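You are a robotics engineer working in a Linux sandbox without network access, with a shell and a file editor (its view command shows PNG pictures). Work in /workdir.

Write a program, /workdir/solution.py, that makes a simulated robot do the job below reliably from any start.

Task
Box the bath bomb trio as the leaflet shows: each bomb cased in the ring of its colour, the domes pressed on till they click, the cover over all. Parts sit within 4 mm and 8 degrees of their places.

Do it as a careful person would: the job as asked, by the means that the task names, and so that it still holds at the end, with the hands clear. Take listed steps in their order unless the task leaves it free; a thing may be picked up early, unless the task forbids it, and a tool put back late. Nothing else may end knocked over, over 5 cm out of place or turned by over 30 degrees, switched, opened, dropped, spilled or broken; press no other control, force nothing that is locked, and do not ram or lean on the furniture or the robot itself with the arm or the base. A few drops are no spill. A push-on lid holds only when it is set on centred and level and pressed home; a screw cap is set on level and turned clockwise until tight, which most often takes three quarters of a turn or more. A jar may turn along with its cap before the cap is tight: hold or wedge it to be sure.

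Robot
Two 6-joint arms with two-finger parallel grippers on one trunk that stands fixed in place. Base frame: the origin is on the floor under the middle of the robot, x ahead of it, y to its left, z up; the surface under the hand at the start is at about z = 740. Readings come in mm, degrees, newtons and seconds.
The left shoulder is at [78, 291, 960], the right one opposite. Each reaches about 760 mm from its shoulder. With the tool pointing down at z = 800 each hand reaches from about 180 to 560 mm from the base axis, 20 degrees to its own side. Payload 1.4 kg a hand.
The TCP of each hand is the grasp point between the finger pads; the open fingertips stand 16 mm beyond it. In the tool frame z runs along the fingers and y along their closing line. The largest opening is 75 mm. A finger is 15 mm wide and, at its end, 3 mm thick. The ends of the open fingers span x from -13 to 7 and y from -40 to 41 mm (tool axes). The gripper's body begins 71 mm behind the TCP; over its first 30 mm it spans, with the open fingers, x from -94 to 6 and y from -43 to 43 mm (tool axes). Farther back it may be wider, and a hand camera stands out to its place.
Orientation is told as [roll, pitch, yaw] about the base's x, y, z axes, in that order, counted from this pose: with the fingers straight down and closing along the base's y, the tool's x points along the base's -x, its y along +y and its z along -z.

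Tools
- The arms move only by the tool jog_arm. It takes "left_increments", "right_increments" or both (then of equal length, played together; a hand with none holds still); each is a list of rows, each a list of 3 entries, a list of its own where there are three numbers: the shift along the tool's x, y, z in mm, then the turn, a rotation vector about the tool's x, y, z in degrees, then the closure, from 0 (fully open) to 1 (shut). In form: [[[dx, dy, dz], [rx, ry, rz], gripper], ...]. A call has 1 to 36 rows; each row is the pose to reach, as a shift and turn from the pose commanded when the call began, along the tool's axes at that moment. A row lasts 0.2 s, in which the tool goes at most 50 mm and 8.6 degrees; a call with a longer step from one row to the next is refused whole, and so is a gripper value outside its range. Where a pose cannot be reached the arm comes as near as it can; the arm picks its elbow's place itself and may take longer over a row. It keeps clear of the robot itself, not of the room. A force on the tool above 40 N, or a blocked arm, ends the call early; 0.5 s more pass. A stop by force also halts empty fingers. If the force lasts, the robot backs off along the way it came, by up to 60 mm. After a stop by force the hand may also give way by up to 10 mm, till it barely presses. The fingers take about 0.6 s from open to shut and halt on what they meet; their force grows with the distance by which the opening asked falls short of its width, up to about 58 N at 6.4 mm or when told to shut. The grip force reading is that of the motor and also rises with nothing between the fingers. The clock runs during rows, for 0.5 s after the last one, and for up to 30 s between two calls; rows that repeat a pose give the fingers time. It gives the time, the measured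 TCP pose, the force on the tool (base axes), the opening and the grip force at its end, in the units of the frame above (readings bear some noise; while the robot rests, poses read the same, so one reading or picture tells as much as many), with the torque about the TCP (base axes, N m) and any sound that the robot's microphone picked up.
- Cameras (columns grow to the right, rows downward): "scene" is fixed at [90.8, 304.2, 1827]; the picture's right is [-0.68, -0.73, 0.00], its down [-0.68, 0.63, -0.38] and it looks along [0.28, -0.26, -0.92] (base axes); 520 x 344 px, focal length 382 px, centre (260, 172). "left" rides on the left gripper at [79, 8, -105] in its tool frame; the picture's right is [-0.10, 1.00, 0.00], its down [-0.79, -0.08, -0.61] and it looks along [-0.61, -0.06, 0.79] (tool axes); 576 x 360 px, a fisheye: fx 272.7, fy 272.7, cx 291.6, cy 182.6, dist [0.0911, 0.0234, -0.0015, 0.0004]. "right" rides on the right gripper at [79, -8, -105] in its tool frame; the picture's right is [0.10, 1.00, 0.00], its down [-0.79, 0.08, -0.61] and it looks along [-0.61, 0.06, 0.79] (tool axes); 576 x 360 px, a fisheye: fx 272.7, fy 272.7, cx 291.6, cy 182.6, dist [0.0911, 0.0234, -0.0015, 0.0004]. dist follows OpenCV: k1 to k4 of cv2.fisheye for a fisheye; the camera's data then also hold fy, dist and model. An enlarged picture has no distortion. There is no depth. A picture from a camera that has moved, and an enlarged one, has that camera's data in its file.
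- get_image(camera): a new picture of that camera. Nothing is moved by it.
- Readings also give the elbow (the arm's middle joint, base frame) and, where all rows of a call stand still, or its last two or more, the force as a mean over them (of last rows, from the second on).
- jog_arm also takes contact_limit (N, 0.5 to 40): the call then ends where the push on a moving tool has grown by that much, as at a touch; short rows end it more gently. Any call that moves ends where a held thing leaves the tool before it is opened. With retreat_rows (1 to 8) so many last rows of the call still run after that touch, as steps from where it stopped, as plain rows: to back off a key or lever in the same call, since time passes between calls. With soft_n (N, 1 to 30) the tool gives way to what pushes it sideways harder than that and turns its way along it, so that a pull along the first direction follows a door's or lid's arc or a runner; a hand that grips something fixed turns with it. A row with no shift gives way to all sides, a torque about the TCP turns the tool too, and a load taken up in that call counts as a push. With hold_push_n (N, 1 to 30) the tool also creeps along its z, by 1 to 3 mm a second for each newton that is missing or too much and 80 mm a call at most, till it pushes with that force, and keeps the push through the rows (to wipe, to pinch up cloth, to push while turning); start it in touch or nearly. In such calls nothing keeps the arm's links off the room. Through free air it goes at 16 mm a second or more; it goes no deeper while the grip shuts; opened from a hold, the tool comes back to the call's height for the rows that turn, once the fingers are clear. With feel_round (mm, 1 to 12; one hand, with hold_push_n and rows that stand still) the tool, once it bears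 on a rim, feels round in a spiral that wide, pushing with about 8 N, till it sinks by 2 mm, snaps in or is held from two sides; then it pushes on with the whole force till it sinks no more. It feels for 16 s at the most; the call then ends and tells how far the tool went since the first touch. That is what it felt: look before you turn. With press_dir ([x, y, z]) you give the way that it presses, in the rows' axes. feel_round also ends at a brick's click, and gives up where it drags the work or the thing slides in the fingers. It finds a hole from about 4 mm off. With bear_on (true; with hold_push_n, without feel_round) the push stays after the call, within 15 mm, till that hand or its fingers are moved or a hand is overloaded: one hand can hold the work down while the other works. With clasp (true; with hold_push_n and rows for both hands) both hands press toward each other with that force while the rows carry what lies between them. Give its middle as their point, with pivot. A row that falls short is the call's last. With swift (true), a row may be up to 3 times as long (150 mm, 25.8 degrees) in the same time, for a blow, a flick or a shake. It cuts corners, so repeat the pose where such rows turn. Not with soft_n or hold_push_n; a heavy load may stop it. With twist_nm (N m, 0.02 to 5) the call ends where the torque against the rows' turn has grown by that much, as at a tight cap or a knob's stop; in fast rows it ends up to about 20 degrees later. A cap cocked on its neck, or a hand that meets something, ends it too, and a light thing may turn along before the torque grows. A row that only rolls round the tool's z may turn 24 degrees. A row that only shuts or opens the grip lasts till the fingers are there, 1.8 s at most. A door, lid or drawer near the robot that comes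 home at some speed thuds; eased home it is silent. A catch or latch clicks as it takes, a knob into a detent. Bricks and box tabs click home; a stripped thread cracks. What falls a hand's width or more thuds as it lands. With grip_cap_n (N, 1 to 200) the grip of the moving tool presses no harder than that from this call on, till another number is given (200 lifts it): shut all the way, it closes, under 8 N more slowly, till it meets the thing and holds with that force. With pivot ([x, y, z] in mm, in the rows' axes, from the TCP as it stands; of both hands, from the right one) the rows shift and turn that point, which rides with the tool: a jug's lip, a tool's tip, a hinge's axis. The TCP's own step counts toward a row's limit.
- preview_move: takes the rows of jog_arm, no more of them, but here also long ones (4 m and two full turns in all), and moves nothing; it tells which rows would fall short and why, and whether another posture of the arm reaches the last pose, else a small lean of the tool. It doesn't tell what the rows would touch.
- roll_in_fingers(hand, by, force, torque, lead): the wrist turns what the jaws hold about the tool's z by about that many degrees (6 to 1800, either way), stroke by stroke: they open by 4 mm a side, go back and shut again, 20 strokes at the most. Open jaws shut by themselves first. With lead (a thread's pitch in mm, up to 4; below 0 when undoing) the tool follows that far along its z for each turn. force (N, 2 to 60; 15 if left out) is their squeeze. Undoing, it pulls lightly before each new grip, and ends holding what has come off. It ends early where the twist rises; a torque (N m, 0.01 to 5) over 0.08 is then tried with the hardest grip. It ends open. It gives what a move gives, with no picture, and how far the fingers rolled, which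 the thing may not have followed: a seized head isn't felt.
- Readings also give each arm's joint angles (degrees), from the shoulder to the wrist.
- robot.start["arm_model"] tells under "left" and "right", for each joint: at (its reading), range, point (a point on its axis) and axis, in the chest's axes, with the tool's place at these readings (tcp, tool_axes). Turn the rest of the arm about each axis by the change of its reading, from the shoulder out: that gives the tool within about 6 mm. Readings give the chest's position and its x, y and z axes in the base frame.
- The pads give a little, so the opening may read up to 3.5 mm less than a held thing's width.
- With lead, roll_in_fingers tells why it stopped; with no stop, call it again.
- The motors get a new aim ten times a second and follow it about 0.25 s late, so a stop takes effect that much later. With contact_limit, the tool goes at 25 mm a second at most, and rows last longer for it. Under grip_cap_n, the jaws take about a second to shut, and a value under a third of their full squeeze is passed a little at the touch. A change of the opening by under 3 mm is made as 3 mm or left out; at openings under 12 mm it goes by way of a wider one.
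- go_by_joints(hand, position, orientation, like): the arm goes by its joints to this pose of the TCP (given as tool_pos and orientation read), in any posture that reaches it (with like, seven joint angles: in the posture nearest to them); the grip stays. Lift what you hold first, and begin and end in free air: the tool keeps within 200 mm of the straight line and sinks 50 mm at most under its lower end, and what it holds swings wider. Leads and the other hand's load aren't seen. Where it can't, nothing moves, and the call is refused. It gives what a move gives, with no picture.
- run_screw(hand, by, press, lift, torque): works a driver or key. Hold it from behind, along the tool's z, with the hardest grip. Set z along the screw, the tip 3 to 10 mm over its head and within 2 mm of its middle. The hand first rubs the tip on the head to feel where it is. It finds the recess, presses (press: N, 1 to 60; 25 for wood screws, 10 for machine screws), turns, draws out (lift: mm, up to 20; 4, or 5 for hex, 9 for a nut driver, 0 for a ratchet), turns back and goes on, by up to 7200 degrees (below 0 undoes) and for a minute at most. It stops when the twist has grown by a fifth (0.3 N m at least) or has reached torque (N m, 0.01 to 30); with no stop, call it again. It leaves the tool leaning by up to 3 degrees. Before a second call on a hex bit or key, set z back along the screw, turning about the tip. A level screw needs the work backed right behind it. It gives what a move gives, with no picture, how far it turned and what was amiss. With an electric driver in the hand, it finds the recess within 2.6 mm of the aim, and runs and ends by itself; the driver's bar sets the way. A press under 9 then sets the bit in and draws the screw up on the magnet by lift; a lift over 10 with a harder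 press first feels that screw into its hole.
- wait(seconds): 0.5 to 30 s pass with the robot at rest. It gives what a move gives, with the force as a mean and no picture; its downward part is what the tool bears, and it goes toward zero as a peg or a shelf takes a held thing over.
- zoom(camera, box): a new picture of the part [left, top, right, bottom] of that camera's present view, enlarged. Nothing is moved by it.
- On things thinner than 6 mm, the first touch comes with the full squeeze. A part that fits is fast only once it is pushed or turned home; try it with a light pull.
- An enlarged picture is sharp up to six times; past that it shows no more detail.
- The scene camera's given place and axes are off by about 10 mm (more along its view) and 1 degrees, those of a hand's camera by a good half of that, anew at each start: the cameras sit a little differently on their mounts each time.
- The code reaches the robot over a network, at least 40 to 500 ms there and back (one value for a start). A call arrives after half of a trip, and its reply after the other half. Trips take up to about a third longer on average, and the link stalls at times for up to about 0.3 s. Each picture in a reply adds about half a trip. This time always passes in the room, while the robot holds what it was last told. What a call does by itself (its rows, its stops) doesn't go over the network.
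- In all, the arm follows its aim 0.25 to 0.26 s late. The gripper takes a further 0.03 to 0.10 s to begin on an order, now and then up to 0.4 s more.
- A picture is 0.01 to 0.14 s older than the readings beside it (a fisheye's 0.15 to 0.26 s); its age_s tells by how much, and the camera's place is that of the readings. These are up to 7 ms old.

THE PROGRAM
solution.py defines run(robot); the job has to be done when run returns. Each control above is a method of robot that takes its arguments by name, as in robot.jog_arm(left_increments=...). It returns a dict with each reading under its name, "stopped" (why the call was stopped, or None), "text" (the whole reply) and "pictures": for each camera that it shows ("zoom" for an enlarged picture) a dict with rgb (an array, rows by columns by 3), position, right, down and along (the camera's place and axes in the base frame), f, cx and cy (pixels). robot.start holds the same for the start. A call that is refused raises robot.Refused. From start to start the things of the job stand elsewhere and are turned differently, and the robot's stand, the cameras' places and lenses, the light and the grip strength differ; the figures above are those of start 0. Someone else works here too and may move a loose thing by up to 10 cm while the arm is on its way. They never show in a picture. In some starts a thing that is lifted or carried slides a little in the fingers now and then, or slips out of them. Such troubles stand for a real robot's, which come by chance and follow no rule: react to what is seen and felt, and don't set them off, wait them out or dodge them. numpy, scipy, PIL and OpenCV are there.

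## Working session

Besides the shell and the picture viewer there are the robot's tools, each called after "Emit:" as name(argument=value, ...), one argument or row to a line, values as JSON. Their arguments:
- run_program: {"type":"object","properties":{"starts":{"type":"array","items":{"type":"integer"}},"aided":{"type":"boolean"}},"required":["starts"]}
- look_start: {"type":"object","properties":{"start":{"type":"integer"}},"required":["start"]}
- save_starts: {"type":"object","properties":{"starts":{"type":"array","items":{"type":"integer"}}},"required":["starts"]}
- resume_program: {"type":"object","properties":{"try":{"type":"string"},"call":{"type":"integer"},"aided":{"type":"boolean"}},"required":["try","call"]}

Start 0 reads:
time: 0.0
left_tool_pos: [295.3, 155.9, 1012.7]
left_orientation: [-1.5, -0.2, -0.5]
left_force: [-0.6, -0.6, -1.2]
left_ft_torque: [-0.03, -0.02, -0.01]
left_opening: 75.0
left_grasp_force: 0.1
left_joint angles: [26.7, 8.9, 0.0, 87.5, 82.7, 88.7, 26.2]
left_elbow: [113.7, 273.1, 1221.0]
right_tool_pos: [318.0, -106.8, 964.2]
right_orientation: [-0.4, -1.0, 0.9]
right_force: [0.4, 0.1, 0.3]
right_ft_torque: [0.01, -0.03, -0.01]
right_opening: 75.0
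right_grasp_force: 0.1
right_joint angles: [33.1, 18.6, 0.0, 86.3, 74.5, 90.8, 32.2]
right_elbow: [147.1, -243.0, 1210.0]
chest position: [-0.1, 0.0, 960.0]
chest axes: [[1.0, 0.0004, 0.0], [-0.0004, 1.0, 0.0], [0.0, 0.0, 1.0]]
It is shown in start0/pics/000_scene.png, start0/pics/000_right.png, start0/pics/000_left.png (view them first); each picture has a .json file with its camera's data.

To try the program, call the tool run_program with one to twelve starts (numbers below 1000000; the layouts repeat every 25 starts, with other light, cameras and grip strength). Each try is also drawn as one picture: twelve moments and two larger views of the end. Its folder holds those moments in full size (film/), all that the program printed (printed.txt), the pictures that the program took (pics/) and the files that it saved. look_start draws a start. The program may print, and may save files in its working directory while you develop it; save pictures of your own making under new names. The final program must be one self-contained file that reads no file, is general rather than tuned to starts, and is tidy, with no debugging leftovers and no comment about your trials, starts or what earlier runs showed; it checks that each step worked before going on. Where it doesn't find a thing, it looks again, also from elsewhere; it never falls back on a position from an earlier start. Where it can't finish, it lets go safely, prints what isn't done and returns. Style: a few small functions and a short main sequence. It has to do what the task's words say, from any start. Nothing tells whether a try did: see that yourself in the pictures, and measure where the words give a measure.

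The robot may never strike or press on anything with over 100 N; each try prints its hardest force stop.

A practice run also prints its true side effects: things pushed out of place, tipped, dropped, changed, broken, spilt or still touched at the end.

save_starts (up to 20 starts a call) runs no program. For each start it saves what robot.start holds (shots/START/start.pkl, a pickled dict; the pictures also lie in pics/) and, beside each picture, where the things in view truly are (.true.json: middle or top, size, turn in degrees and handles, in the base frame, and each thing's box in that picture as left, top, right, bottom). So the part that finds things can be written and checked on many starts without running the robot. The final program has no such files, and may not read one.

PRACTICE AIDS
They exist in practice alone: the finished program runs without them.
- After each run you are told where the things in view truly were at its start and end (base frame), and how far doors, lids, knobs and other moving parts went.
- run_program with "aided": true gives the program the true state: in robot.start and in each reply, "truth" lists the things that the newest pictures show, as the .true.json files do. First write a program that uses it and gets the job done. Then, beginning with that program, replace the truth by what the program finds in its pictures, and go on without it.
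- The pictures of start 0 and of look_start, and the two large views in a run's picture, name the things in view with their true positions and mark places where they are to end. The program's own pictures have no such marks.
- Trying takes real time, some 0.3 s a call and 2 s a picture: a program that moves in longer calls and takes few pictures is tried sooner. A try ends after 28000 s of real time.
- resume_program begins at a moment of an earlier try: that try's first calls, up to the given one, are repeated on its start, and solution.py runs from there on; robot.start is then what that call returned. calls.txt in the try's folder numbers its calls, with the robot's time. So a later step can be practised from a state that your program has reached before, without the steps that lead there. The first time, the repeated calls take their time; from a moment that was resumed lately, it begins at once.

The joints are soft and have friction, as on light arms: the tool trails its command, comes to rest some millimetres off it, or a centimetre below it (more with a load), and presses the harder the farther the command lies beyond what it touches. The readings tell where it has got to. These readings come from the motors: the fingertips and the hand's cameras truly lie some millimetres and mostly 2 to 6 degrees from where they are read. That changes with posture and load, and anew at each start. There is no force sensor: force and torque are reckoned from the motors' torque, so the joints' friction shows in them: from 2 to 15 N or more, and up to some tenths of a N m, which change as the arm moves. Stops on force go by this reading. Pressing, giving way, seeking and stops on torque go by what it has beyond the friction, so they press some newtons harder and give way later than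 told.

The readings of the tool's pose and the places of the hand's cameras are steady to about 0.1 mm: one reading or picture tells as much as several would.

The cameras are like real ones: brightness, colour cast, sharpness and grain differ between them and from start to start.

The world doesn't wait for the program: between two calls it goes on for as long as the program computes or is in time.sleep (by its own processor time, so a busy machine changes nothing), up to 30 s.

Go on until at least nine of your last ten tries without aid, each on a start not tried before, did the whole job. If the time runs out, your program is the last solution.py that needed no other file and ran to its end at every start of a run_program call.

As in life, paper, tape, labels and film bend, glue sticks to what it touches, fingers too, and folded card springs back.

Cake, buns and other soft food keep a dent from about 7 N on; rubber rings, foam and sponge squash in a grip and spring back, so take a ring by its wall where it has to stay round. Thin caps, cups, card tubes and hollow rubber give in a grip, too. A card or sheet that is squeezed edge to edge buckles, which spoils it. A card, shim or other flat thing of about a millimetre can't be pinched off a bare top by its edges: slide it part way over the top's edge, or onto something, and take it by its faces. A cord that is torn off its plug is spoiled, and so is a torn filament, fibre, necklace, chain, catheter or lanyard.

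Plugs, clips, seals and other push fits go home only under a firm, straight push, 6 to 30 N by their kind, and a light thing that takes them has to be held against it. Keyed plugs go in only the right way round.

```bash
cd /workdir; ls -laR . | head -50; cat start0/pics/*.json; nproc; free -g; python3 -c "import numpy, scipy, cv2, PIL; print(numpy.__version__, scipy.__version__, cv2.__version__, PIL.__version__)"; python3 --version
```

```text
.:
total 16
drwxr-xr-x  4 agent agent 4096 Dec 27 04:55 .
drwxr-xr-x 22 root  root  4096 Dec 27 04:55 ..
drwxr-xr-x  2 agent agent 4096 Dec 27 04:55 pics
drwxr-xr-x  3 agent agent 4096 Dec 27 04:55 start0

./pics:
total 8
drwxr-xr-x 2 agent agent 4096 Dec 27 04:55 .
drwxr-xr-x 4 agent agent 4096 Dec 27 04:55 ..

./start0:
total 12
drwxr-xr-x 3 agent agent 4096 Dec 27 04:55 .
drwxr-xr-x 4 agent agent 4096 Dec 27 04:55 ..
drwxr-xr-x 2 agent agent 4096 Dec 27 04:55 pics

./start0/pics:
total 896
drwxr-xr-x 2 agent agent   4096 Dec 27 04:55 .
drwxr-xr-x 3 agent agent   4096 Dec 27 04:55 ..
-rw-r--r-- 1 agent agent    273 Jan  1  1970 000_left.json
-rw-r--r-- 1 agent agent 291620 Jan  1  1970 000_left.png
-rw-r--r-- 1 agent agent    272 Jan  1  1970 000_right.json
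-rw-r--r-- 1 agent agent 306211 Jan  1  1970 000_right.png
-rw-r--r-- 1 agent agent    196 Jan  1  1970 000_scene.json
-rw-r--r-- 1 agent agent 291614 Jan  1  1970 000_scene.png
{"position": [216.4, 167.6, 1117.3], "right": [0.1069, 0.9939, -0.0276], "down": [0.7846, -0.0673, 0.6163], "along": [0.6108, -0.0875, -0.7871], "f": 272.7, "cx": 291.6, "cy": 182.6, "fy": 272.7, "dist": [0.0911, 0.0234, -0.0015, 0.0004], "model": "fisheye", "age_s": 0.18}{"position": [236.6, -115.3, 1068.5], "right": [-0.1127, 0.9936, -0.01], "down": [0.7755, 0.0942, 0.6241], "along": [0.6212, 0.0627, -0.7812], "f": 272.7, "cx": 291.6, "cy": 182.6, "fy": 272.7, "dist": [0.0911, 0.0234, -0.0015, 0.0004], "model": "fisheye", "age_s": 0.251}{"position": [90.8, 304.2, 1827.0], "right": [-0.6806, -0.7327, 0.0], "down": [-0.6766, 0.6285, -0.3837], "along": [0.2811, -0.2611, -0.9235], "f": 381.5, "cx": 260.0, "cy": 172.0, "age_s": 0.035}2
               total        used        free      shared  buff/cache   available
Mem:               3           0           3           0           0           3
Swap:              0           0           0
2.3.5 1.16.1 4.12.0 12.3.0
Python 3.13.15
```

View /workdir/start0/pics/000_scene.png

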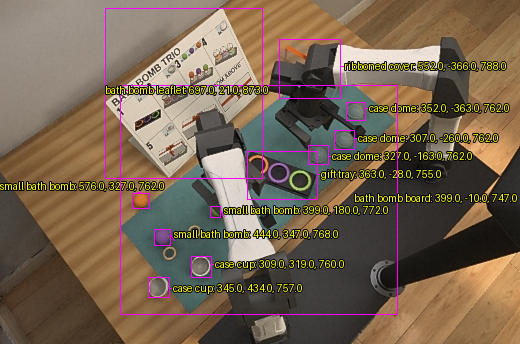

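View /workdir/start0/pics/000_right.png

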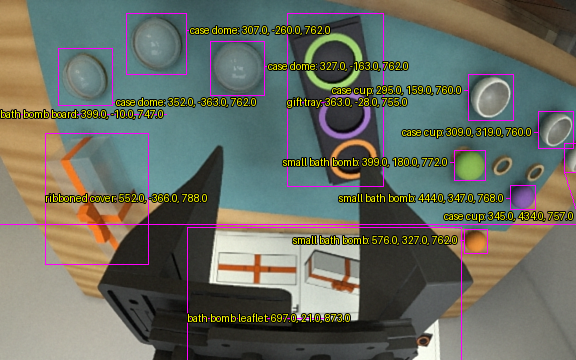

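View /workdir/start0/pics/000_left.png

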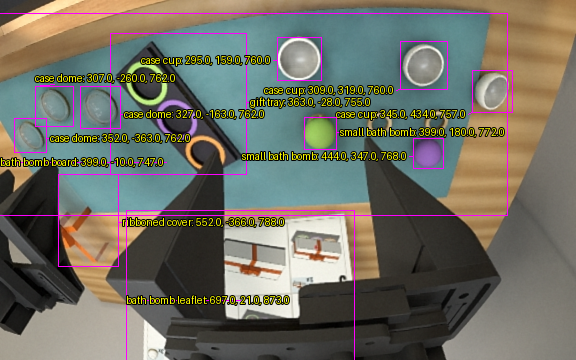

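Emit:
save_starts(
  starts=[0,1,2,3,4,5,6,7,8,9,10,11,12,13,14],
)

```text
shots/0: start.pkl, pics/000_scene.true.json, pics/000_right.true.json, pics/000_left.true.json
shots/1: start.pkl, pics/000_scene.true.json, pics/000_right.true.json, pics/000_left.true.json
shots/2: start.pkl, pics/000_scene.true.json, pics/000_right.true.json, pics/000_left.true.json
shots/3: start.pkl, pics/000_scene.true.json, pics/000_right.true.json, pics/000_left.true.json
shots/4: start.pkl, pics/000_scene.true.json, pics/000_right.true.json, pics/000_left.true.json
shots/5: start.pkl, pics/000_scene.true.json, pics/000_right.true.json, pics/000_left.true.json
shots/6: start.pkl, pics/000_scene.true.json, pics/000_right.true.json, pics/000_left.true.json
shots/7: start.pkl, pics/000_scene.true.json, pics/000_right.true.json, pics/000_left.true.json
shots/8: start.pkl, pics/000_scene.true.json, pics/000_right.true.json, pics/000_left.true.json
shots/9: start.pkl, pics/000_scene.true.json, pics/000_right.true.json, pics/000_left.true.json
shots/10: start.pkl, pics/000_scene.true.json, pics/000_right.true.json, pics/000_left.true.json
shots/11: start.pkl, pics/000_scene.true.json, pics/000_right.true.json, pics/000_left.true.json
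shots/12: start.pkl, pics/000_scene.true.json, pics/000_right.true.json, pics/000_left.true.json
shots/13: start.pkl, pics/000_scene.true.json, pics/000_right.true.json, pics/000_left.true.json
shots/14: start.pkl, pics/000_scene.true.json, pics/000_right.true.json, pics/000_left.true.json
```

```bash
cd /workdir; ls -R shots | head -40; cat shots/0/pics/*.true.json
```

```text
shots:
0
1
10
11
12
13
14
2
3
4
5
6
7
8
9

shots/0:
pics
start.pkl

shots/0/pics:
000_left.json
000_left.png
000_left.true.json
000_right.json
000_right.png
000_right.true.json
000_scene.json
000_scene.png
000_scene.true.json

shots/1:
pics
start.pkl

shots/1/pics:
000_left.json
000_left.png
000_left.true.json
{"time_s": 0.0, "things": [{"name": "gift tray", "centre": [363.0, -28.0, 755.0], "size": [218.0, 82.0, 18.0], "yaw": -154.0, "tilt": 0, "foot_top_z": [746.0, 764.0], "box": [110, 33, 246, 174]}, {"name": "case cup", "centre": [295.0, 159.0, 760.0], "size": [53.0, 53.0, 28.0], "yaw": 153.0, "tilt": 0, "foot_top_z": [746.0, 774.0], "box": [277, 37, 321, 80]}, {"name": "small bath bomb", "centre": [576.0, 327.0, 762.0], "size": [45.0, 45.0, 45.0], "yaw": 104.0, "tilt": 0, "foot_top_z": [740.0, 785.0]}, {"name": "case cup", "centre": [345.0, 434.0, 757.0], "size": [53.0, 53.0, 28.0], "yaw": 153.0, "tilt": 14, "foot_top_z": [735.0, 779.0], "box": [472, 70, 512, 112]}, {"name": "small bath bomb", "centre": [444.0, 347.0, 768.0], "size": [45.0, 45.0, 45.0], "yaw": 59.0, "tilt": 0, "foot_top_z": [746.0, 791.0], "box": [413, 138, 443, 168]}, {"name": "case cup", "centre": [309.0, 319.0, 760.0], "size": [53.0, 53.0, 28.0], "yaw": 38.0, "tilt": 0, "foot_top_z": [746.0, 774.0], "box": [400, 41, 447, 89]}, {"name": "small bath bomb", "centre": [399.0, 180.0, 772.0], "size": [45.0, 45.0, 45.0], "yaw":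 -90.0, "tilt": 0, "foot_top_z": [750.0, 795.0], "box": [304, 117, 336, 149]}, {"name": "ribboned cover", "centre": [552.0, -366.0, 788.0], "size": [216.0, 80.0, 84.0], "yaw": -170.0, "tilt": 0, "foot_top_z": [746.0, 830.0], "box": [58, 174, 118, 266]}, {"name": "case dome", "centre": [327.0, -163.0, 762.0], "size": [59.0, 58.0, 32.0], "yaw": 105.0, "tilt": 0, "foot_top_z": [746.0, 778.0], "box": [80, 86, 120, 128]}, {"name": "case dome", "centre": [307.0, -260.0, 762.0], "size": [59.0, 58.0, 32.0], "yaw": 80.0, "tilt": 0, "foot_top_z": [746.0, 778.0], "box": [35, 86, 73, 126]}, {"name": "case dome", "centre": [352.0, -363.0, 762.0], "size": [59.0, 58.0, 32.0], "yaw": 115.0, "tilt": 0, "foot_top_z": [746.0, 778.0], "box": [14, 118, 46, 152]}, {"name": "bath bomb board", "centre": [399.0, -10.0, 747.0], "size": [860.0, 320.0, 14.0], "yaw": -90.0, "tilt": 0, "foot_top_z": [740.0, 754.0], "box": [-23, 13, 507, 215]}, {"name": "bath bomb leaflet", "centre": [697.0, 21.0, 873.0], "size": [420.0, 193.0, 265.0], "yaw": -85.0, "tilt": 0, "foot_top_z": [740.0, 1005.0], "box": [126, 210, 354, 385]}]}{"time_s": 0.0, "things": [{"name": "gift tray", "centre": [363.0, -28.0, 755.0], "size": [218.0, 82.0, 18.0], "yaw": -154.0, "tilt": 0, "foot_top_z": [746.0, 764.0], "box": [287, 13, 383, 186]}, {"name": "case cup", "centre": [295.0, 159.0, 760.0], "size": [53.0, 53.0, 28.0], "yaw": 153.0, "tilt": 0, "foot_top_z": [746.0, 774.0], "box": [468, 74, 513, 120]}, {"name": "small bath bomb", "centre": [576.0, 327.0, 762.0], "size": [45.0, 45.0, 45.0], "yaw": 104.0, "tilt": 0, "foot_top_z": [740.0, 785.0], "box": [464, 229, 487, 253]}, {"name": "case cup", "centre": [345.0, 434.0, 757.0], "size": [53.0, 53.0, 28.0], "yaw": 153.0, "tilt": 14, "foot_top_z": [735.0, 779.0], "box": [564, 143, 592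, 172]}, {"name": "small bath bomb", "centre": [444.0, 347.0, 768.0], "size": [45.0, 45.0, 45.0], "yaw": 59.0, "tilt": 0, "foot_top_z": [746.0, 791.0], "box": [510, 185, 535, 209]}, {"name": "case cup", "centre": [309.0, 319.0, 760.0], "size": [53.0, 53.0, 28.0], "yaw": 38.0, "tilt": 0, "foot_top_z": [746.0, 774.0], "box": [538, 111, 573, 148]}, {"name": "small bath bomb", "centre": [399.0, 180.0, 772.0], "size": [45.0, 45.0, 45.0], "yaw": -90.0, "tilt": 0, "foot_top_z": [750.0, 795.0], "box": [454, 150, 485, 180]}, {"name": "ribboned cover", "centre": [552.0, -366.0, 788.0], "size": [216.0, 80.0, 84.0], "yaw": -170.0, "tilt": 0, "foot_top_z": [746.0, 830.0], "box": [45, 133, 148, 264]}, {"name": "case dome", "centre": [327.0, -163.0, 762.0], "size": [59.0, 58.0, 32.0], "yaw": 105.0, "tilt": 0, "foot_top_z": [746.0, 778.0], "box": [210, 41, 264, 95]}, {"name": "case dome", "centre": [307.0, -260.0, 762.0], "size": [59.0, 58.0, 32.0], "yaw": 80.0, "tilt": 0, "foot_top_z": [746.0, 778.0], "box": [126, 13, 186, 74]}, {"name": "case dome", "centre": [352.0, -363.0, 762.0], "size": [59.0, 58.0, 32.0], "yaw": 115.0, "tilt": 0, "foot_top_z": [746.0, 778.0], "box": [58, 48, 112, 105]}, {"name": "bath bomb board", "centre": [399.0, -10.0, 747.0], "size": [860.0, 320.0, 14.0], "yaw": -90.0, "tilt": 0, "foot_top_z": [740.0, 754.0], "box": [-2, -13, 604, 224]}, {"name": "bath bomb leaflet", "centre": [697.0, 21.0, 873.0], "size": [420.0, 193.0, 265.0], "yaw": -85.0, "tilt": 0, "foot_top_z": [740.0, 1005.0], "box": [187, 227, 461, 406]}]}{"time_s": 0.0, "things": [{"name": "gift tray", "centre": [363.0, -28.0, 755.0], "size": [218.0, 82.0, 18.0], "yaw": -154.0, "tilt": 0, "foot_top_z": [746.0, 764.0], "box": [247, 151, 317, 199]}, {"name": "case cup", "centre": [295.0, 159.0, 760.0],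 "size": [53.0, 53.0, 28.0], "yaw": 153.0, "tilt": 0, "foot_top_z": [746.0, 774.0]}, {"name": "small bath bomb", "centre": [576.0, 327.0, 762.0], "size": [45.0, 45.0, 45.0], "yaw": 104.0, "tilt": 0, "foot_top_z": [740.0, 785.0], "box": [132, 193, 149, 208]}, {"name": "case cup", "centre": [345.0, 434.0, 757.0], "size": [53.0, 53.0, 28.0], "yaw": 153.0, "tilt": 14, "foot_top_z": [735.0, 779.0], "box": [148, 277, 169, 297]}, {"name": "small bath bomb", "centre": [444.0, 347.0, 768.0], "size": [45.0, 45.0, 45.0], "yaw": 59.0, "tilt": 0, "foot_top_z": [746.0, 791.0], "box": [154, 229, 170, 245]}, {"name": "case cup", "centre": [309.0, 319.0, 760.0], "size": [53.0, 53.0, 28.0], "yaw": 38.0, "tilt": 0, "foot_top_z": [746.0, 774.0], "box": [191, 256, 211, 277]}, {"name": "small bath bomb", "centre": [399.0, 180.0, 772.0], "size": [45.0, 45.0, 45.0], "yaw": -90.0, "tilt": 0, "foot_top_z": [750.0, 795.0], "box": [210, 206, 220, 217]}, {"name": "ribboned cover", "centre": [552.0, -366.0, 788.0], "size": [216.0, 80.0, 84.0], "yaw": -170.0, "tilt": 0, "foot_top_z": [746.0, 830.0], "box": [279, 39, 340, 98]}, {"name": "case dome", "centre": [327.0, -163.0, 762.0], "size": [59.0, 58.0, 32.0], "yaw": 105.0, "tilt": 0, "foot_top_z": [746.0, 778.0], "box": [308, 145, 328, 164]}, {"name": "case dome", "centre": [307.0, -260.0, 762.0], "size": [59.0, 58.0, 32.0], "yaw": 80.0, "tilt": 0, "foot_top_z": [746.0, 778.0], "box": [334, 130, 354, 149]}, {"name": "case dome", "centre": [352.0, -363.0, 762.0], "size": [59.0, 58.0, 32.0], "yaw": 115.0, "tilt": 0, "foot_top_z": [746.0, 778.0], "box": [346, 102, 365, 120]}, {"name": "bath bomb board", "centre": [399.0, -10.0, 747.0], "size": [860.0, 320.0, 14.0], "yaw": -90.0, "tilt": 0, "foot_top_z": [740.0, 754.0], "box": [120, 85, 397, 314]}, {"name":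 "bath bomb leaflet", "centre": [697.0, 21.0, 873.0], "size": [420.0, 193.0, 265.0], "yaw": -85.0, "tilt": 0, "foot_top_z": [740.0, 1005.0], "box": [105, 8, 262, 178]}]}
```

Emit:
save_starts(
  starts=[15,16,17,18,19,20,21,22,23,24],
)

```text
shots/15: start.pkl, pics/000_scene.true.json, pics/000_right.true.json, pics/000_left.true.json
shots/16: start.pkl, pics/000_scene.true.json, pics/000_right.true.json, pics/000_left.true.json
shots/17: start.pkl, pics/000_scene.true.json, pics/000_right.true.json, pics/000_left.true.json
shots/18: start.pkl, pics/000_scene.true.json, pics/000_right.true.json, pics/000_left.true.json
shots/19: start.pkl, pics/000_scene.true.json, pics/000_right.true.json, pics/000_left.true.json
shots/20: start.pkl, pics/000_scene.true.json, pics/000_right.true.json, pics/000_left.true.json
shots/21: start.pkl, pics/000_scene.true.json, pics/000_right.true.json, pics/000_left.true.json
shots/22: start.pkl, pics/000_scene.true.json, pics/000_right.true.json, pics/000_left.true.json
shots/23: start.pkl, pics/000_scene.true.json, pics/000_right.true.json, pics/000_left.true.json
shots/24: start.pkl, pics/000_scene.true.json, pics/000_right.true.json, pics/000_left.true.json
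```

```bash
cd /workdir; cat > show_starts.py <<'E'
import json,glob,pickle,numpy as np
from PIL import Image
for s in range(25):
    things={}
    try:
        for c in ['scene','left','right']:
            for t in json.load(open(f'shots/{s}/pics/000_{c}.true.json'))['things']:
                things[(t['name'],tuple(t['centre']))]=t
    except FileNotFoundError: continue
    print('start',s)
    for k,t in sorted(things.items()):
        print('   ',t['name'],t['centre'],t['size'],t['yaw'],t['tilt'],t['foot_top_z'])
E
python3 show_starts.py | head -150
python3 - <<'E'
import pickle
d=pickle.load(open('/workdir/shots/0/start.pkl','rb'))
for k,v in d.items():
    if k=='pictures':
        for c,p in v.items(): print(c,{a:(b.shape if a=='rgb' else b) for a,b in p.items()})
    else: print(k,':',v)
E
```

```text
start 0
    bath bomb board [399.0, -10.0, 747.0] [860.0, 320.0, 14.0] -90.0 0 [740.0, 754.0]
    bath bomb leaflet [697.0, 21.0, 873.0] [420.0, 193.0, 265.0] -85.0 0 [740.0, 1005.0]
    case cup [295.0, 159.0, 760.0] [53.0, 53.0, 28.0] 153.0 0 [746.0, 774.0]
    case cup [309.0, 319.0, 760.0] [53.0, 53.0, 28.0] 38.0 0 [746.0, 774.0]
    case cup [345.0, 434.0, 757.0] [53.0, 53.0, 28.0] 153.0 14 [735.0, 779.0]
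    case dome [307.0, -260.0, 762.0] [59.0, 58.0, 32.0] 80.0 0 [746.0, 778.0]
    case dome [327.0, -163.0, 762.0] [59.0, 58.0, 32.0] 105.0 0 [746.0, 778.0]
    case dome [352.0, -363.0, 762.0] [59.0, 58.0, 32.0] 115.0 0 [746.0, 778.0]
    gift tray [363.0, -28.0, 755.0] [218.0, 82.0, 18.0] -154.0 0 [746.0, 764.0]
    ribboned cover [552.0, -366.0, 788.0] [216.0, 80.0, 84.0] -170.0 0 [746.0, 830.0]
    small bath bomb [399.0, 180.0, 772.0] [45.0, 45.0, 45.0] -90.0 0 [750.0, 795.0]
    small bath bomb [444.0, 347.0, 768.0] [45.0, 45.0, 45.0] 59.0 0 [746.0, 791.0]
    small bath bomb [576.0, 327.0, 762.0] [45.0, 45.0, 45.0] 104.0 0 [740.0, 785.0]
start 1
    bath bomb board [399.0, 40.0, 747.0] [860.0, 320.0, 14.0] -90.0 0 [740.0, 754.0]
    case cup [404.0, 454.0, 760.0] [53.0, 53.0, 28.0] 167.0 0 [746.0, 774.0]
    case cup [451.0, -110.0, 760.0] [53.0, 53.0, 28.0] -75.0 0 [746.0, 774.0]
    case cup [579.0, 445.0, 754.0] [53.0, 53.0, 28.0] -132.0 0 [740.0, 768.0]
    case dome [342.0, -122.0, 762.0] [59.0, 58.0, 32.0] 95.0 0 [746.0, 778.0]
    case dome [350.0, -240.0, 762.0] [59.0, 58.0, 32.0] 116.0 0 [746.0, 778.0]
    case dome [411.0, -400.0, 761.0] [59.0, 58.0, 32.0] -127.0 9 [738.0, 783.0]
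    gift tray [426.0, -1.0, 755.0] [218.0, 82.0, 18.0] -176.0 0 [746.0, 764.0]
    ribboned cover [566.0, -314.0, 787.0] [216.0, 80.0, 84.0] 110.0 4 [740.0, 835.0]
    small bath bomb [289.0, 365.0, 768.0] [45.0, 45.0, 45.0] -170.0 0 [746.0, 791.0]
    small bath bomb [350.0, 214.0, 768.0] [45.0, 45.0, 45.0] 22.0 0 [746.0, 791.0]
    small bath bomb [456.0, 333.0, 768.0] [45.0, 45.0, 45.0] -164.0 0 [746.0, 791.0]
start 2
    case cup [418.0, 27.0, 760.0] [53.0, 53.0, 28.0] 97.0 0 [746.0, 774.0]
    case cup [431.0, 394.0, 760.0] [53.0, 53.0, 28.0] -4.0 0 [746.0, 774.0]
    case cup [564.0, 332.0, 760.0] [53.0, 53.0, 28.0] -166.0 0 [746.0, 774.0]
    case dome [409.0, -298.0, 762.0] [59.0, 58.0, 32.0] 145.0 0 [746.0, 778.0]
    case dome [555.0, -178.0, 762.0] [59.0, 58.0, 32.0] 53.0 0 [746.0, 778.0]
    case dome [580.0, -430.0, 762.0] [59.0, 58.0, 32.0] 116.0 0 [746.0, 778.0]
    gift tray [541.0, -5.0, 755.0] [218.0, 82.0, 18.0] 88.0 0 [746.0, 764.0]
    ribboned cover [645.0, -320.0, 788.0] [216.0, 80.0, 84.0] -2.0 0 [746.0, 830.0]
    small bath bomb [401.0, 295.0, 768.0] [45.0, 45.0, 45.0] 116.0 0 [746.0, 791.0]
    small bath bomb [450.0, 143.0, 768.0] [45.0, 45.0, 45.0] 108.0 0 [746.0, 791.0]
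    small bath bomb [518.0, 443.0, 762.0] [45.0, 45.0, 45.0] -114.0 0 [740.0, 785.0]
start 3
    bath bomb board [399.0, 40.0, 747.0] [860.0, 320.0, 14.0] -90.0 0 [740.0, 754.0]
    case cup [470.0, 284.0, 760.0] [53.0, 53.0, 28.0] -136.0 0 [746.0, 774.0]
    case cup [532.0, -25.0, 760.0] [53.0, 53.0, 28.0] -86.0 0 [746.0, 774.0]
    case cup [540.0, 389.0, 760.0] [53.0, 53.0, 28.0] -95.0 0 [746.0, 774.0]
    case dome [296.0, -207.0, 762.0] [59.0, 58.0, 32.0] 53.0 0 [746.0, 778.0]
    case dome [318.0, 15.0, 762.0] [59.0, 58.0, 32.0] 58.0 0 [746.0, 778.0]
    case dome [379.0, -399.0, 761.0] [59.0, 58.0, 32.0] -154.0 10 [738.0, 783.0]
    gift tray [449.0, 40.0, 755.0] [218.0, 82.0, 18.0] -90.0 0 [746.0, 764.0]
    ribboned cover [542.0, -334.0, 788.0] [216.0, 80.0, 84.0] -48.0 0 [746.0, 830.0]
    small bath bomb [333.0, 118.0, 768.0] [45.0, 45.0, 45.0] -135.0 0 [746.0, 791.0]
    small bath bomb [356.0, 425.0, 768.0] [45.0, 45.0, 45.0] -1.0 0 [746.0, 791.0]
    small bath bomb [447.0, 487.0, 762.0] [45.0, 45.0, 45.0] 93.0 0 [740.0, 785.0]
start 4
    bath bomb board [380.0, 85.0, 747.0] [860.0, 320.0, 14.0] -90.0 0 [740.0, 754.0]
    bath bomb leaflet [693.0, 20.0, 873.0] [420.0, 193.0, 265.0] -82.0 0 [740.0, 1005.0]
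    case cup [273.0, 337.0, 760.0] [53.0, 53.0, 28.0] 158.0 0 [746.0, 774.0]
    case cup [520.0, 254.0, 760.0] [53.0, 53.0, 28.0] 17.0 0 [746.0, 774.0]
    case cup [570.0, 506.0, 754.0] [53.0, 53.0, 28.0] -93.0 0 [740.0, 768.0]
    case dome [271.0, -154.0, 762.0] [59.0, 58.0, 32.0] -170.0 0 [746.0, 778.0]
    case dome [284.0, -288.0, 762.0] [59.0, 58.0, 32.0] 38.0 0 [746.0, 778.0]
    case dome [316.0, -74.0, 762.0] [59.0, 58.0, 32.0] -90.0 0 [746.0, 778.0]
    gift tray [380.0, 127.0, 755.0] [218.0, 82.0, 18.0] -171.0 0 [746.0, 764.0]
    ribboned cover [473.0, -276.0, 788.0] [216.0, 80.0, 84.0] -88.0 0 [746.0, 830.0]
    small bath bomb [339.0, 450.0, 768.0] [45.0, 45.0, 45.0] 123.0 0 [746.0, 791.0]
    small bath bomb [405.0, 248.0, 768.0] [45.0, 45.0, 45.0] -136.0 0 [746.0, 791.0]
    small bath bomb [408.0, 539.0, 762.0] [45.0, 45.0, 45.0] -9.0 0 [740.0, 785.0]
start 5
    case cup [447.0, -182.0, 760.0] [53.0, 53.0, 28.0] -144.0 0 [746.0, 774.0]
    case cup [486.0, 401.0, 754.0] [53.0, 53.0, 28.0] -55.0 0 [740.0, 768.0]
    case cup [679.0, 249.0, 754.0] [53.0, 53.0, 28.0] -167.0 0 [740.0, 768.0]
    case dome [395.0, -366.0, 762.0] [59.0, 58.0, 32.0] -131.0 0 [746.0, 778.0]
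    case dome [446.0, -463.0, 762.0] [59.0, 58.0, 32.0] -76.0 0 [746.0, 778.0]
    case dome [473.0, -278.0, 762.0] [59.0, 58.0, 32.0] -90.0 0 [746.0, 778.0]
    gift tray [539.0, -88.0, 755.0] [218.0, 82.0, 18.0] -90.0 0 [746.0, 764.0]
    ribboned cover [629.0, -433.0, 788.0] [216.0, 80.0, 84.0] -72.0 0 [746.0, 830.0]
    small bath bomb [394.0, 298.0, 768.0] [45.0, 45.0, 45.0] 24.0 0 [746.0, 791.0]
    small bath bomb [445.0, 16.0, 768.0] [45.0, 45.0, 45.0] -170.0 0 [746.0, 791.0]
    small bath bomb [573.0, 268.0, 768.0] [45.0, 45.0, 45.0] -141.0 0 [746.0, 791.0]
start 6
    bath bomb board [410.0, 6.0, 747.0] [860.0, 320.0, 14.0] -91.0 0 [740.0, 754.0]
    case cup [294.0, -55.0, 760.0] [53.0, 53.0, 28.0] -168.0 0 [746.0, 774.0]
    case cup [319.0, 261.0, 760.0] [53.0, 53.0, 28.0] -4.0 0 [746.0, 774.0]
    case cup [569.0, 392.0, 760.0] [53.0, 53.0, 28.0] 171.0 0 [746.0, 774.0]
    case dome [307.0, -288.0, 762.0] [59.0, 58.0, 32.0] -37.0 0 [746.0, 778.0]
    case dome [319.0, 29.0, 762.0] [59.0, 58.0, 32.0] 3.0 0 [746.0, 778.0]
    case dome [391.0, -364.0, 762.0] [59.0, 58.0, 32.0] -91.0 0 [746.0, 778.0]
    gift tray [408.0, 19.0, 755.0] [218.0, 82.0, 18.0] -90.0 0 [746.0, 764.0]
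    ribboned cover [502.0, -280.0, 788.0] [216.0, 80.0, 84.0] -91.0 0 [746.0, 830.0]
    small bath bomb [314.0, 336.0, 768.0] [45.0, 45.0, 45.0] -19.0 0 [746.0, 791.0]
    small bath bomb [338.0, 177.0, 768.0] [45.0, 45.0, 45.0] 27.0 0 [746.0, 791.0]
    small bath bomb [434.0, 333.0, 768.0] [45.0, 45.0, 45.0] 77.0 0 [746.0, 791.0]
start 7
    bath bomb board [447.0, -107.0, 747.0] [860.0, 320.0, 14.0] -89.0 0 [740.0, 754.0]
    case cup [330.0, 166.0, 760.0] [53.0, 53.0, 28.0] 68.0 0 [746.0, 774.0]
    case cup [361.0, -90.0, 760.0] [53.0, 53.0, 28.0] -121.0 0 [746.0, 774.0]
    case cup [624.0, 330.0, 754.0] [53.0, 53.0, 28.0] 158.0 0 [740.0, 768.0]
    case dome [338.0, -377.0, 762.0] [59.0, 58.0, 32.0] 58.0 0 [746.0, 778.0]
    case dome [376.0, -218.0, 762.0] [59.0, 58.0, 32.0] -124.0 0 [746.0, 778.0]
    case dome [392.0, -473.0, 762.0] [59.0, 58.0, 32.0] 27.0 0 [746.0, 778.0]
    gift tray [497.0, -106.0, 755.0] [218.0, 82.0, 18.0] -89.0 0 [746.0, 764.0]
    ribboned cover [589.0, -465.0, 788.0] [216.0, 80.0, 84.0] -48.0 0 [746.0, 830.0]
    small bath bomb [344.0, 254.0, 768.0] [45.0, 45.0, 45.0] -115.0 0 [746.0, 791.0]
    small bath bomb [396.0, 91.0, 768.0] [45.0, 45.0, 45.0] -179.0 0 [746.0, 791.0]
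    small bath bomb [567.0, 218.0, 768.0] [45.0, 45.0, 45.0] -152.0 0 [746.0, 791.0]
start 8
    bath bomb board [398.0, 94.0, 747.0] [860.0, 320.0, 14.0] -91.0 0 [740.0, 754.0]
    bath bomb leaflet [737.0, 117.0, 873.0] [420.0, 193.0, 265.0] -88.0 0 [740.0, 1005.0]
    case cup [322.0, 494.0, 760.0] [53.0, 53.0, 28.0] 70.0 0 [746.0, 774.0]
    case cup [452.0, 362.0, 760.0] [53.0, 53.0, 28.0] -150.0 0 [746.0, 774.0]
    case cup [543.0, 201.0, 760.0] [53.0, 53.0, 28.0] -79.0 0 [746.0, 774.0]
    case dome [313.0, -283.0, 762.0] [59.0, 58.0, 32.0] 179.0 0 [746.0, 778.0]
    case dome [318.0, -173.0, 762.0] [59.0, 58.0, 32.0] -99.0 0 [746.0, 778.0]
    case dome [530.0, 20.0, 762.0] [59.0, 58.0, 32.0] -82.0 0 [746.0, 778.0]
    gift tray [343.0, 85.0, 755.0] [218.0, 82.0, 18.0] 178.0 0 [746.0, 764.0]
    ribboned cover [490.0, -192.0, 788.0] [216.0, 80.0, 84.0] -91.0 0 [746.0, 830.0]
    small bath bomb [361.0, 177.0, 768.0] [45.0, 45.0, 45.0] 138.0 0 [746.0, 791.0]
    small bath bomb [361.0, 357.0, 768.0] [45.0, 45.0, 45.0] -47.0 0 [746.0, 791.0]
    small bath bomb [408.0, 509.0, 768.0] [45.0, 45.0, 45.0] -11.0 0 [746.0, 791.0]
start 9
    bath bomb board [414.0, 44.0, 747.0] [860.0, 320.0, 14.0] -90.0 0 [740.0, 754.0]
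    case cup [338.0, 327.0, 760.0] [53.0, 53.0, 28.0] 136.0 0 [746.0, 774.0]
    case cup [502.0, 392.0, 760.0] [53.0, 53.0, 28.0] 26.0 0 [746.0, 774.0]
    case cup [536.0, 78.0, 760.0] [53.0, 53.0, 28.0] -179.0 0 [746.0, 774.0]
    case dome [301.0, -338.0, 762.0] [59.0, 58.0, 32.0] -12.0 0 [746.0, 778.0]
    case dome [398.0, -236.0, 762.0] [59.0, 58.0, 32.0] -90.0 0 [746.0, 778.0]
    case dome [423.0, -147.0, 762.0] [59.0, 58.0, 32.0] -5.0 0 [746.0, 778.0]
    gift tray [354.0, 126.0, 755.0] [218.0, 82.0, 18.0] -173.0 0 [746.0, 764.0]
    ribboned cover [523.0, -339.0, 788.0] [216.0, 80.0, 84.0] 114.0 0 [746.0, 830.0]
    small bath bomb [332.0, 435.0, 768.0] [45.0, 45.0, 45.0] -82.0 0 [746.0, 791.0]
    small bath bomb [373.0, 18.0, 768.0] [45.0, 45.0, 45.0] -120.0 0 [746.0, 791.0]
    small bath bomb [521.0, 490.0, 762.0] [45.0, 45.0, 45.0] 61.0 0 [740.0, 785.0]
start 10
    bath bomb board [447.0, 63.0, 747.0] [860.0, 320.0, 14.0] -91.0 0 [740.0, 754.0]
    case cup [507.0, 179.0, 760.0] [53.0, 53.0, 28.0] -140.0 0 [746.0, 774.0]
    case cup [531.0, 466.0, 760.0] [53.0, 53.0, 28.0] 75.0 0 [746.0, 774.0]
    case cup [624.0, 363.0, 757.0] [53.0, 53.0, 28.0] -62.0 16 [734.0, 780.0]
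    case dome [344.0, -349.0, 762.0] [59.0, 58.0, 32.0] -85.0 0 [746.0, 778.0]
    case dome [374.0, -89.0, 762.0] [59.0, 58.0, 32.0] -132.0 0 [746.0, 778.0]
    case dome [401.0, -245.0, 762.0] [59.0, 58.0, 32.0] -46.0 0 [746.0, 778.0]
    gift tray [477.0, 59.0, 755.0] [218.0, 82.0, 18.0] -16.0 0 [746.0, 764.0]
    ribboned cover [526.0, -275.0, 788.0] [216.0, 80.0, 84.0] 85.0 0 [746.0, 830.0]
    small bath bomb [338.0, 328.0, 768.0] [45.0, 45.0, 45.0] -93.0 0 [746.0, 791.0]
    small bath bomb [359.0, 403.0, 768.0] [45.0, 45.0, 45.0] 150.0 0 [746.0, 791.0]
    small bath bomb [386.0, 198.0, 768.0] [45.0, 45.0, 45.0] -83.0 0 [746.0, 791.0]
start 11
    bath bomb board [499.0, 40.0, 747.0] [860.0, 320.0, 14.0] -90.0 0 [740.0, 754.0]
    case cup [414.0, 422.0, 760.0] [53.0, 53.0, 28.0] 36.0 0 [746.0, 774.0]
    case cup [522.0, 481.0, 757.0] [53.0, 53.0, 28.0] -45.0 17 [733.0, 782.0]
    case cup [614.0, 239.0, 760.0] [53.0, 53.0, 28.0] 115.0 0 [746.0, 774.0]
    case dome [393.0, -292.0, 762.0] [59.0, 58.0, 32.0] -110.0 0 [746.0, 778.0]
stopped : None
text : time: 0.0
left_tool_pos: [295.3, 155.9, 1012.7]
left_orientation: [-1.5, -0.2, -0.5]
left_force: [-0.6, -0.6, -1.2]
left_ft_torque: [-0.03, -0.02, -0.01]
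left_opening: 75.0
left_grasp_force: 0.1
left_joint angles: [26.7, 8.9, 0.0, 87.5, 82.7, 88.7, 26.2]
left_elbow: [113.7, 273.1, 1221.0]
right_tool_pos: [318.0, -106.8, 964.2]
right_orientation: [-0.4, -1.0, 0.9]
right_force: [0.4, 0.1, 0.3]
right_ft_torque: [0.01, -0.03, -0.01]
right_opening: 75.0
right_grasp_force: 0.1
right_joint angles: [33.1, 18.6, 0.0, 86.3, 74.5, 90.8, 32.2]
right_elbow: [147.1, -243.0, 1210.0]
chest position: [-0.1, 0.0, 960.0]
chest axes: [[1.0, 0.0004, 0.0], [-0.0004, 1.0, 0.0], [0.0, 0.0, 1.0]]
time : 0.0
left_tool_pos : [295.3, 155.9, 1012.7]
left_orientation : [-1.5, -0.2, -0.5]
left_force : [-0.6, -0.6, -1.2]
left_ft_torque : [-0.03, -0.02, -0.01]
left_opening : 75.0
left_grasp_force : 0.1
left_joint angles : [26.7, 8.9, 0.0, 87.5, 82.7, 88.7, 26.2]
left_elbow : [113.7, 273.1, 1221.0]
right_tool_pos : [318.0, -106.8, 964.2]
right_orientation : [-0.4, -1.0, 0.9]
right_force : [0.4, 0.1, 0.3]
right_ft_torque : [0.01, -0.03, -0.01]
right_opening : 75.0
right_grasp_force : 0.1
right_joint angles : [33.1, 18.6, 0.0, 86.3, 74.5, 90.8, 32.2]
right_elbow : [147.1, -243.0, 1210.0]
chest position : [-0.1, 0.0, 960.0]
chest axes : [[1.0, 0.0004, 0.0], [-0.0004, 1.0, 0.0], [0.0, 0.0, 1.0]]
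scene {'position': array([  90.8,  304.2, 1827. ]), 'right': array([-0.6806, -0.7327,  0.    ]), 'down': array([-0.6766,  0.6285, -0.3837]), 'along': array([ 0.2811, -0.2611, -0.9235]), 'f': 381.5, 'cx': 260.0, 'cy': 172.0, 'age_s': 0.035, 'rgb': (344, 520, 3)}
right {'position': array([ 236.6, -115.3, 1068.5]), 'right': array([-0.1127,  0.9936, -0.01  ]), 'down': array([0.7755, 0.0942, 0.6241]), 'along': array([ 0.6212,  0.0627, -0.7812]), 'f': 272.7, 'cx': 291.6, 'cy': 182.6, 'fy': 272.7, 'dist': array([ 0.0911,  0.0234, -0.0015,  0.0004]), 'model': 'fisheye', 'age_s': 0.251, 'rgb': (360, 576, 3)}
left {'position': array([ 216.4,  167.6, 1117.3]), 'right': array([ 0.1069,  0.9939, -0.0276]), 'down': array([ 0.7846, -0.0673,  0.6163]), 'along': array([ 0.6108, -0.0875, -0.7871]), 'f': 272.7, 'cx': 291.6, 'cy': 182.6, 'fy': 272.7, 'dist': array([ 0.0911,  0.0234, -0.0015,  0.0004]), 'model': 'fisheye', 'age_s': 0.18, 'rgb': (360, 576, 3)}
arm_model : {'left': {'at': [26.71, 8.91, 0.0, 87.51, 82.73, 88.73, 26.2], 'range': [[-148.0, 173.0], [-88.0, 118.0], [0.0, 0.0], [2.0, 175.0], [-88.0, 88.0], [2.0, 178.0], [-118.0, 118.0]], 'point': [[60.0, 300.0, -40.9], [77.9, 291.0, 0.0], [77.9, 291.0, 0.0], [114.4, 272.6, 260.8], [337.9, 160.2, 293.0], [374.1, 141.9, 219.6], [339.0, 158.7, 183.8]], 'axis': [[0.0, 0.0, -1.0], [0.4495, 0.8933, 0.0], [0.0, 0.0, 0.0], [0.4495, 0.8933, 0.0], [0.4495, 0.8933, 0.0], [0.8932, -0.4494, 0.0148], [-0.0033, 0.0265, 0.9996]], 'slides': [False, False, False, False, False, False, False], 'tcp': [295.4, 155.7, 52.7], 'tool_axes': [[-1.0, 0.009, -0.0035], [0.0091, 0.9996, -0.0265], [0.0033, -0.0265, -0.9996]]}, 'right': {'at': [33.08, 18.58, 0.0, 86.3, 74.52, 90.85, 32.16], 'range': [[-148.0, 173.0], [-88.0, 118.0], [0.0, 0.0], [2.0, 175.0], [-88.0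, 88.0], [2.0, 178.0], [-118.0, 118.0]], 'point': [[60.0, -300.0, -40.9], [76.7, -289.1, 0.0], [76.7, -289.1, 0.0], [147.2, -243.2, 250.2], [358.5, -105.5, 245.3], [392.3, -83.6, 171.8], [359.8, -105.3, 136.0]], 'axis': [[0.0, 0.0, 1.0], [-0.5458, 0.8379, 0.0], [0.0, 0.0, 0.0], [-0.5458, 0.8379, 0.0], [-0.5458, 0.8379, 0.0], [-0.8379, -0.5457, -0.0106], [0.017, -0.0066, -0.9998]], 'slides': [False, False, False, False, False, False, False], 'tcp': [318.0, -106.9, 4.3], 'tool_axes': [[-0.9997, -0.0161, -0.0169], [-0.0159, 0.9999, -0.0069], [0.017, -0.0066, -0.9998]]}}
```

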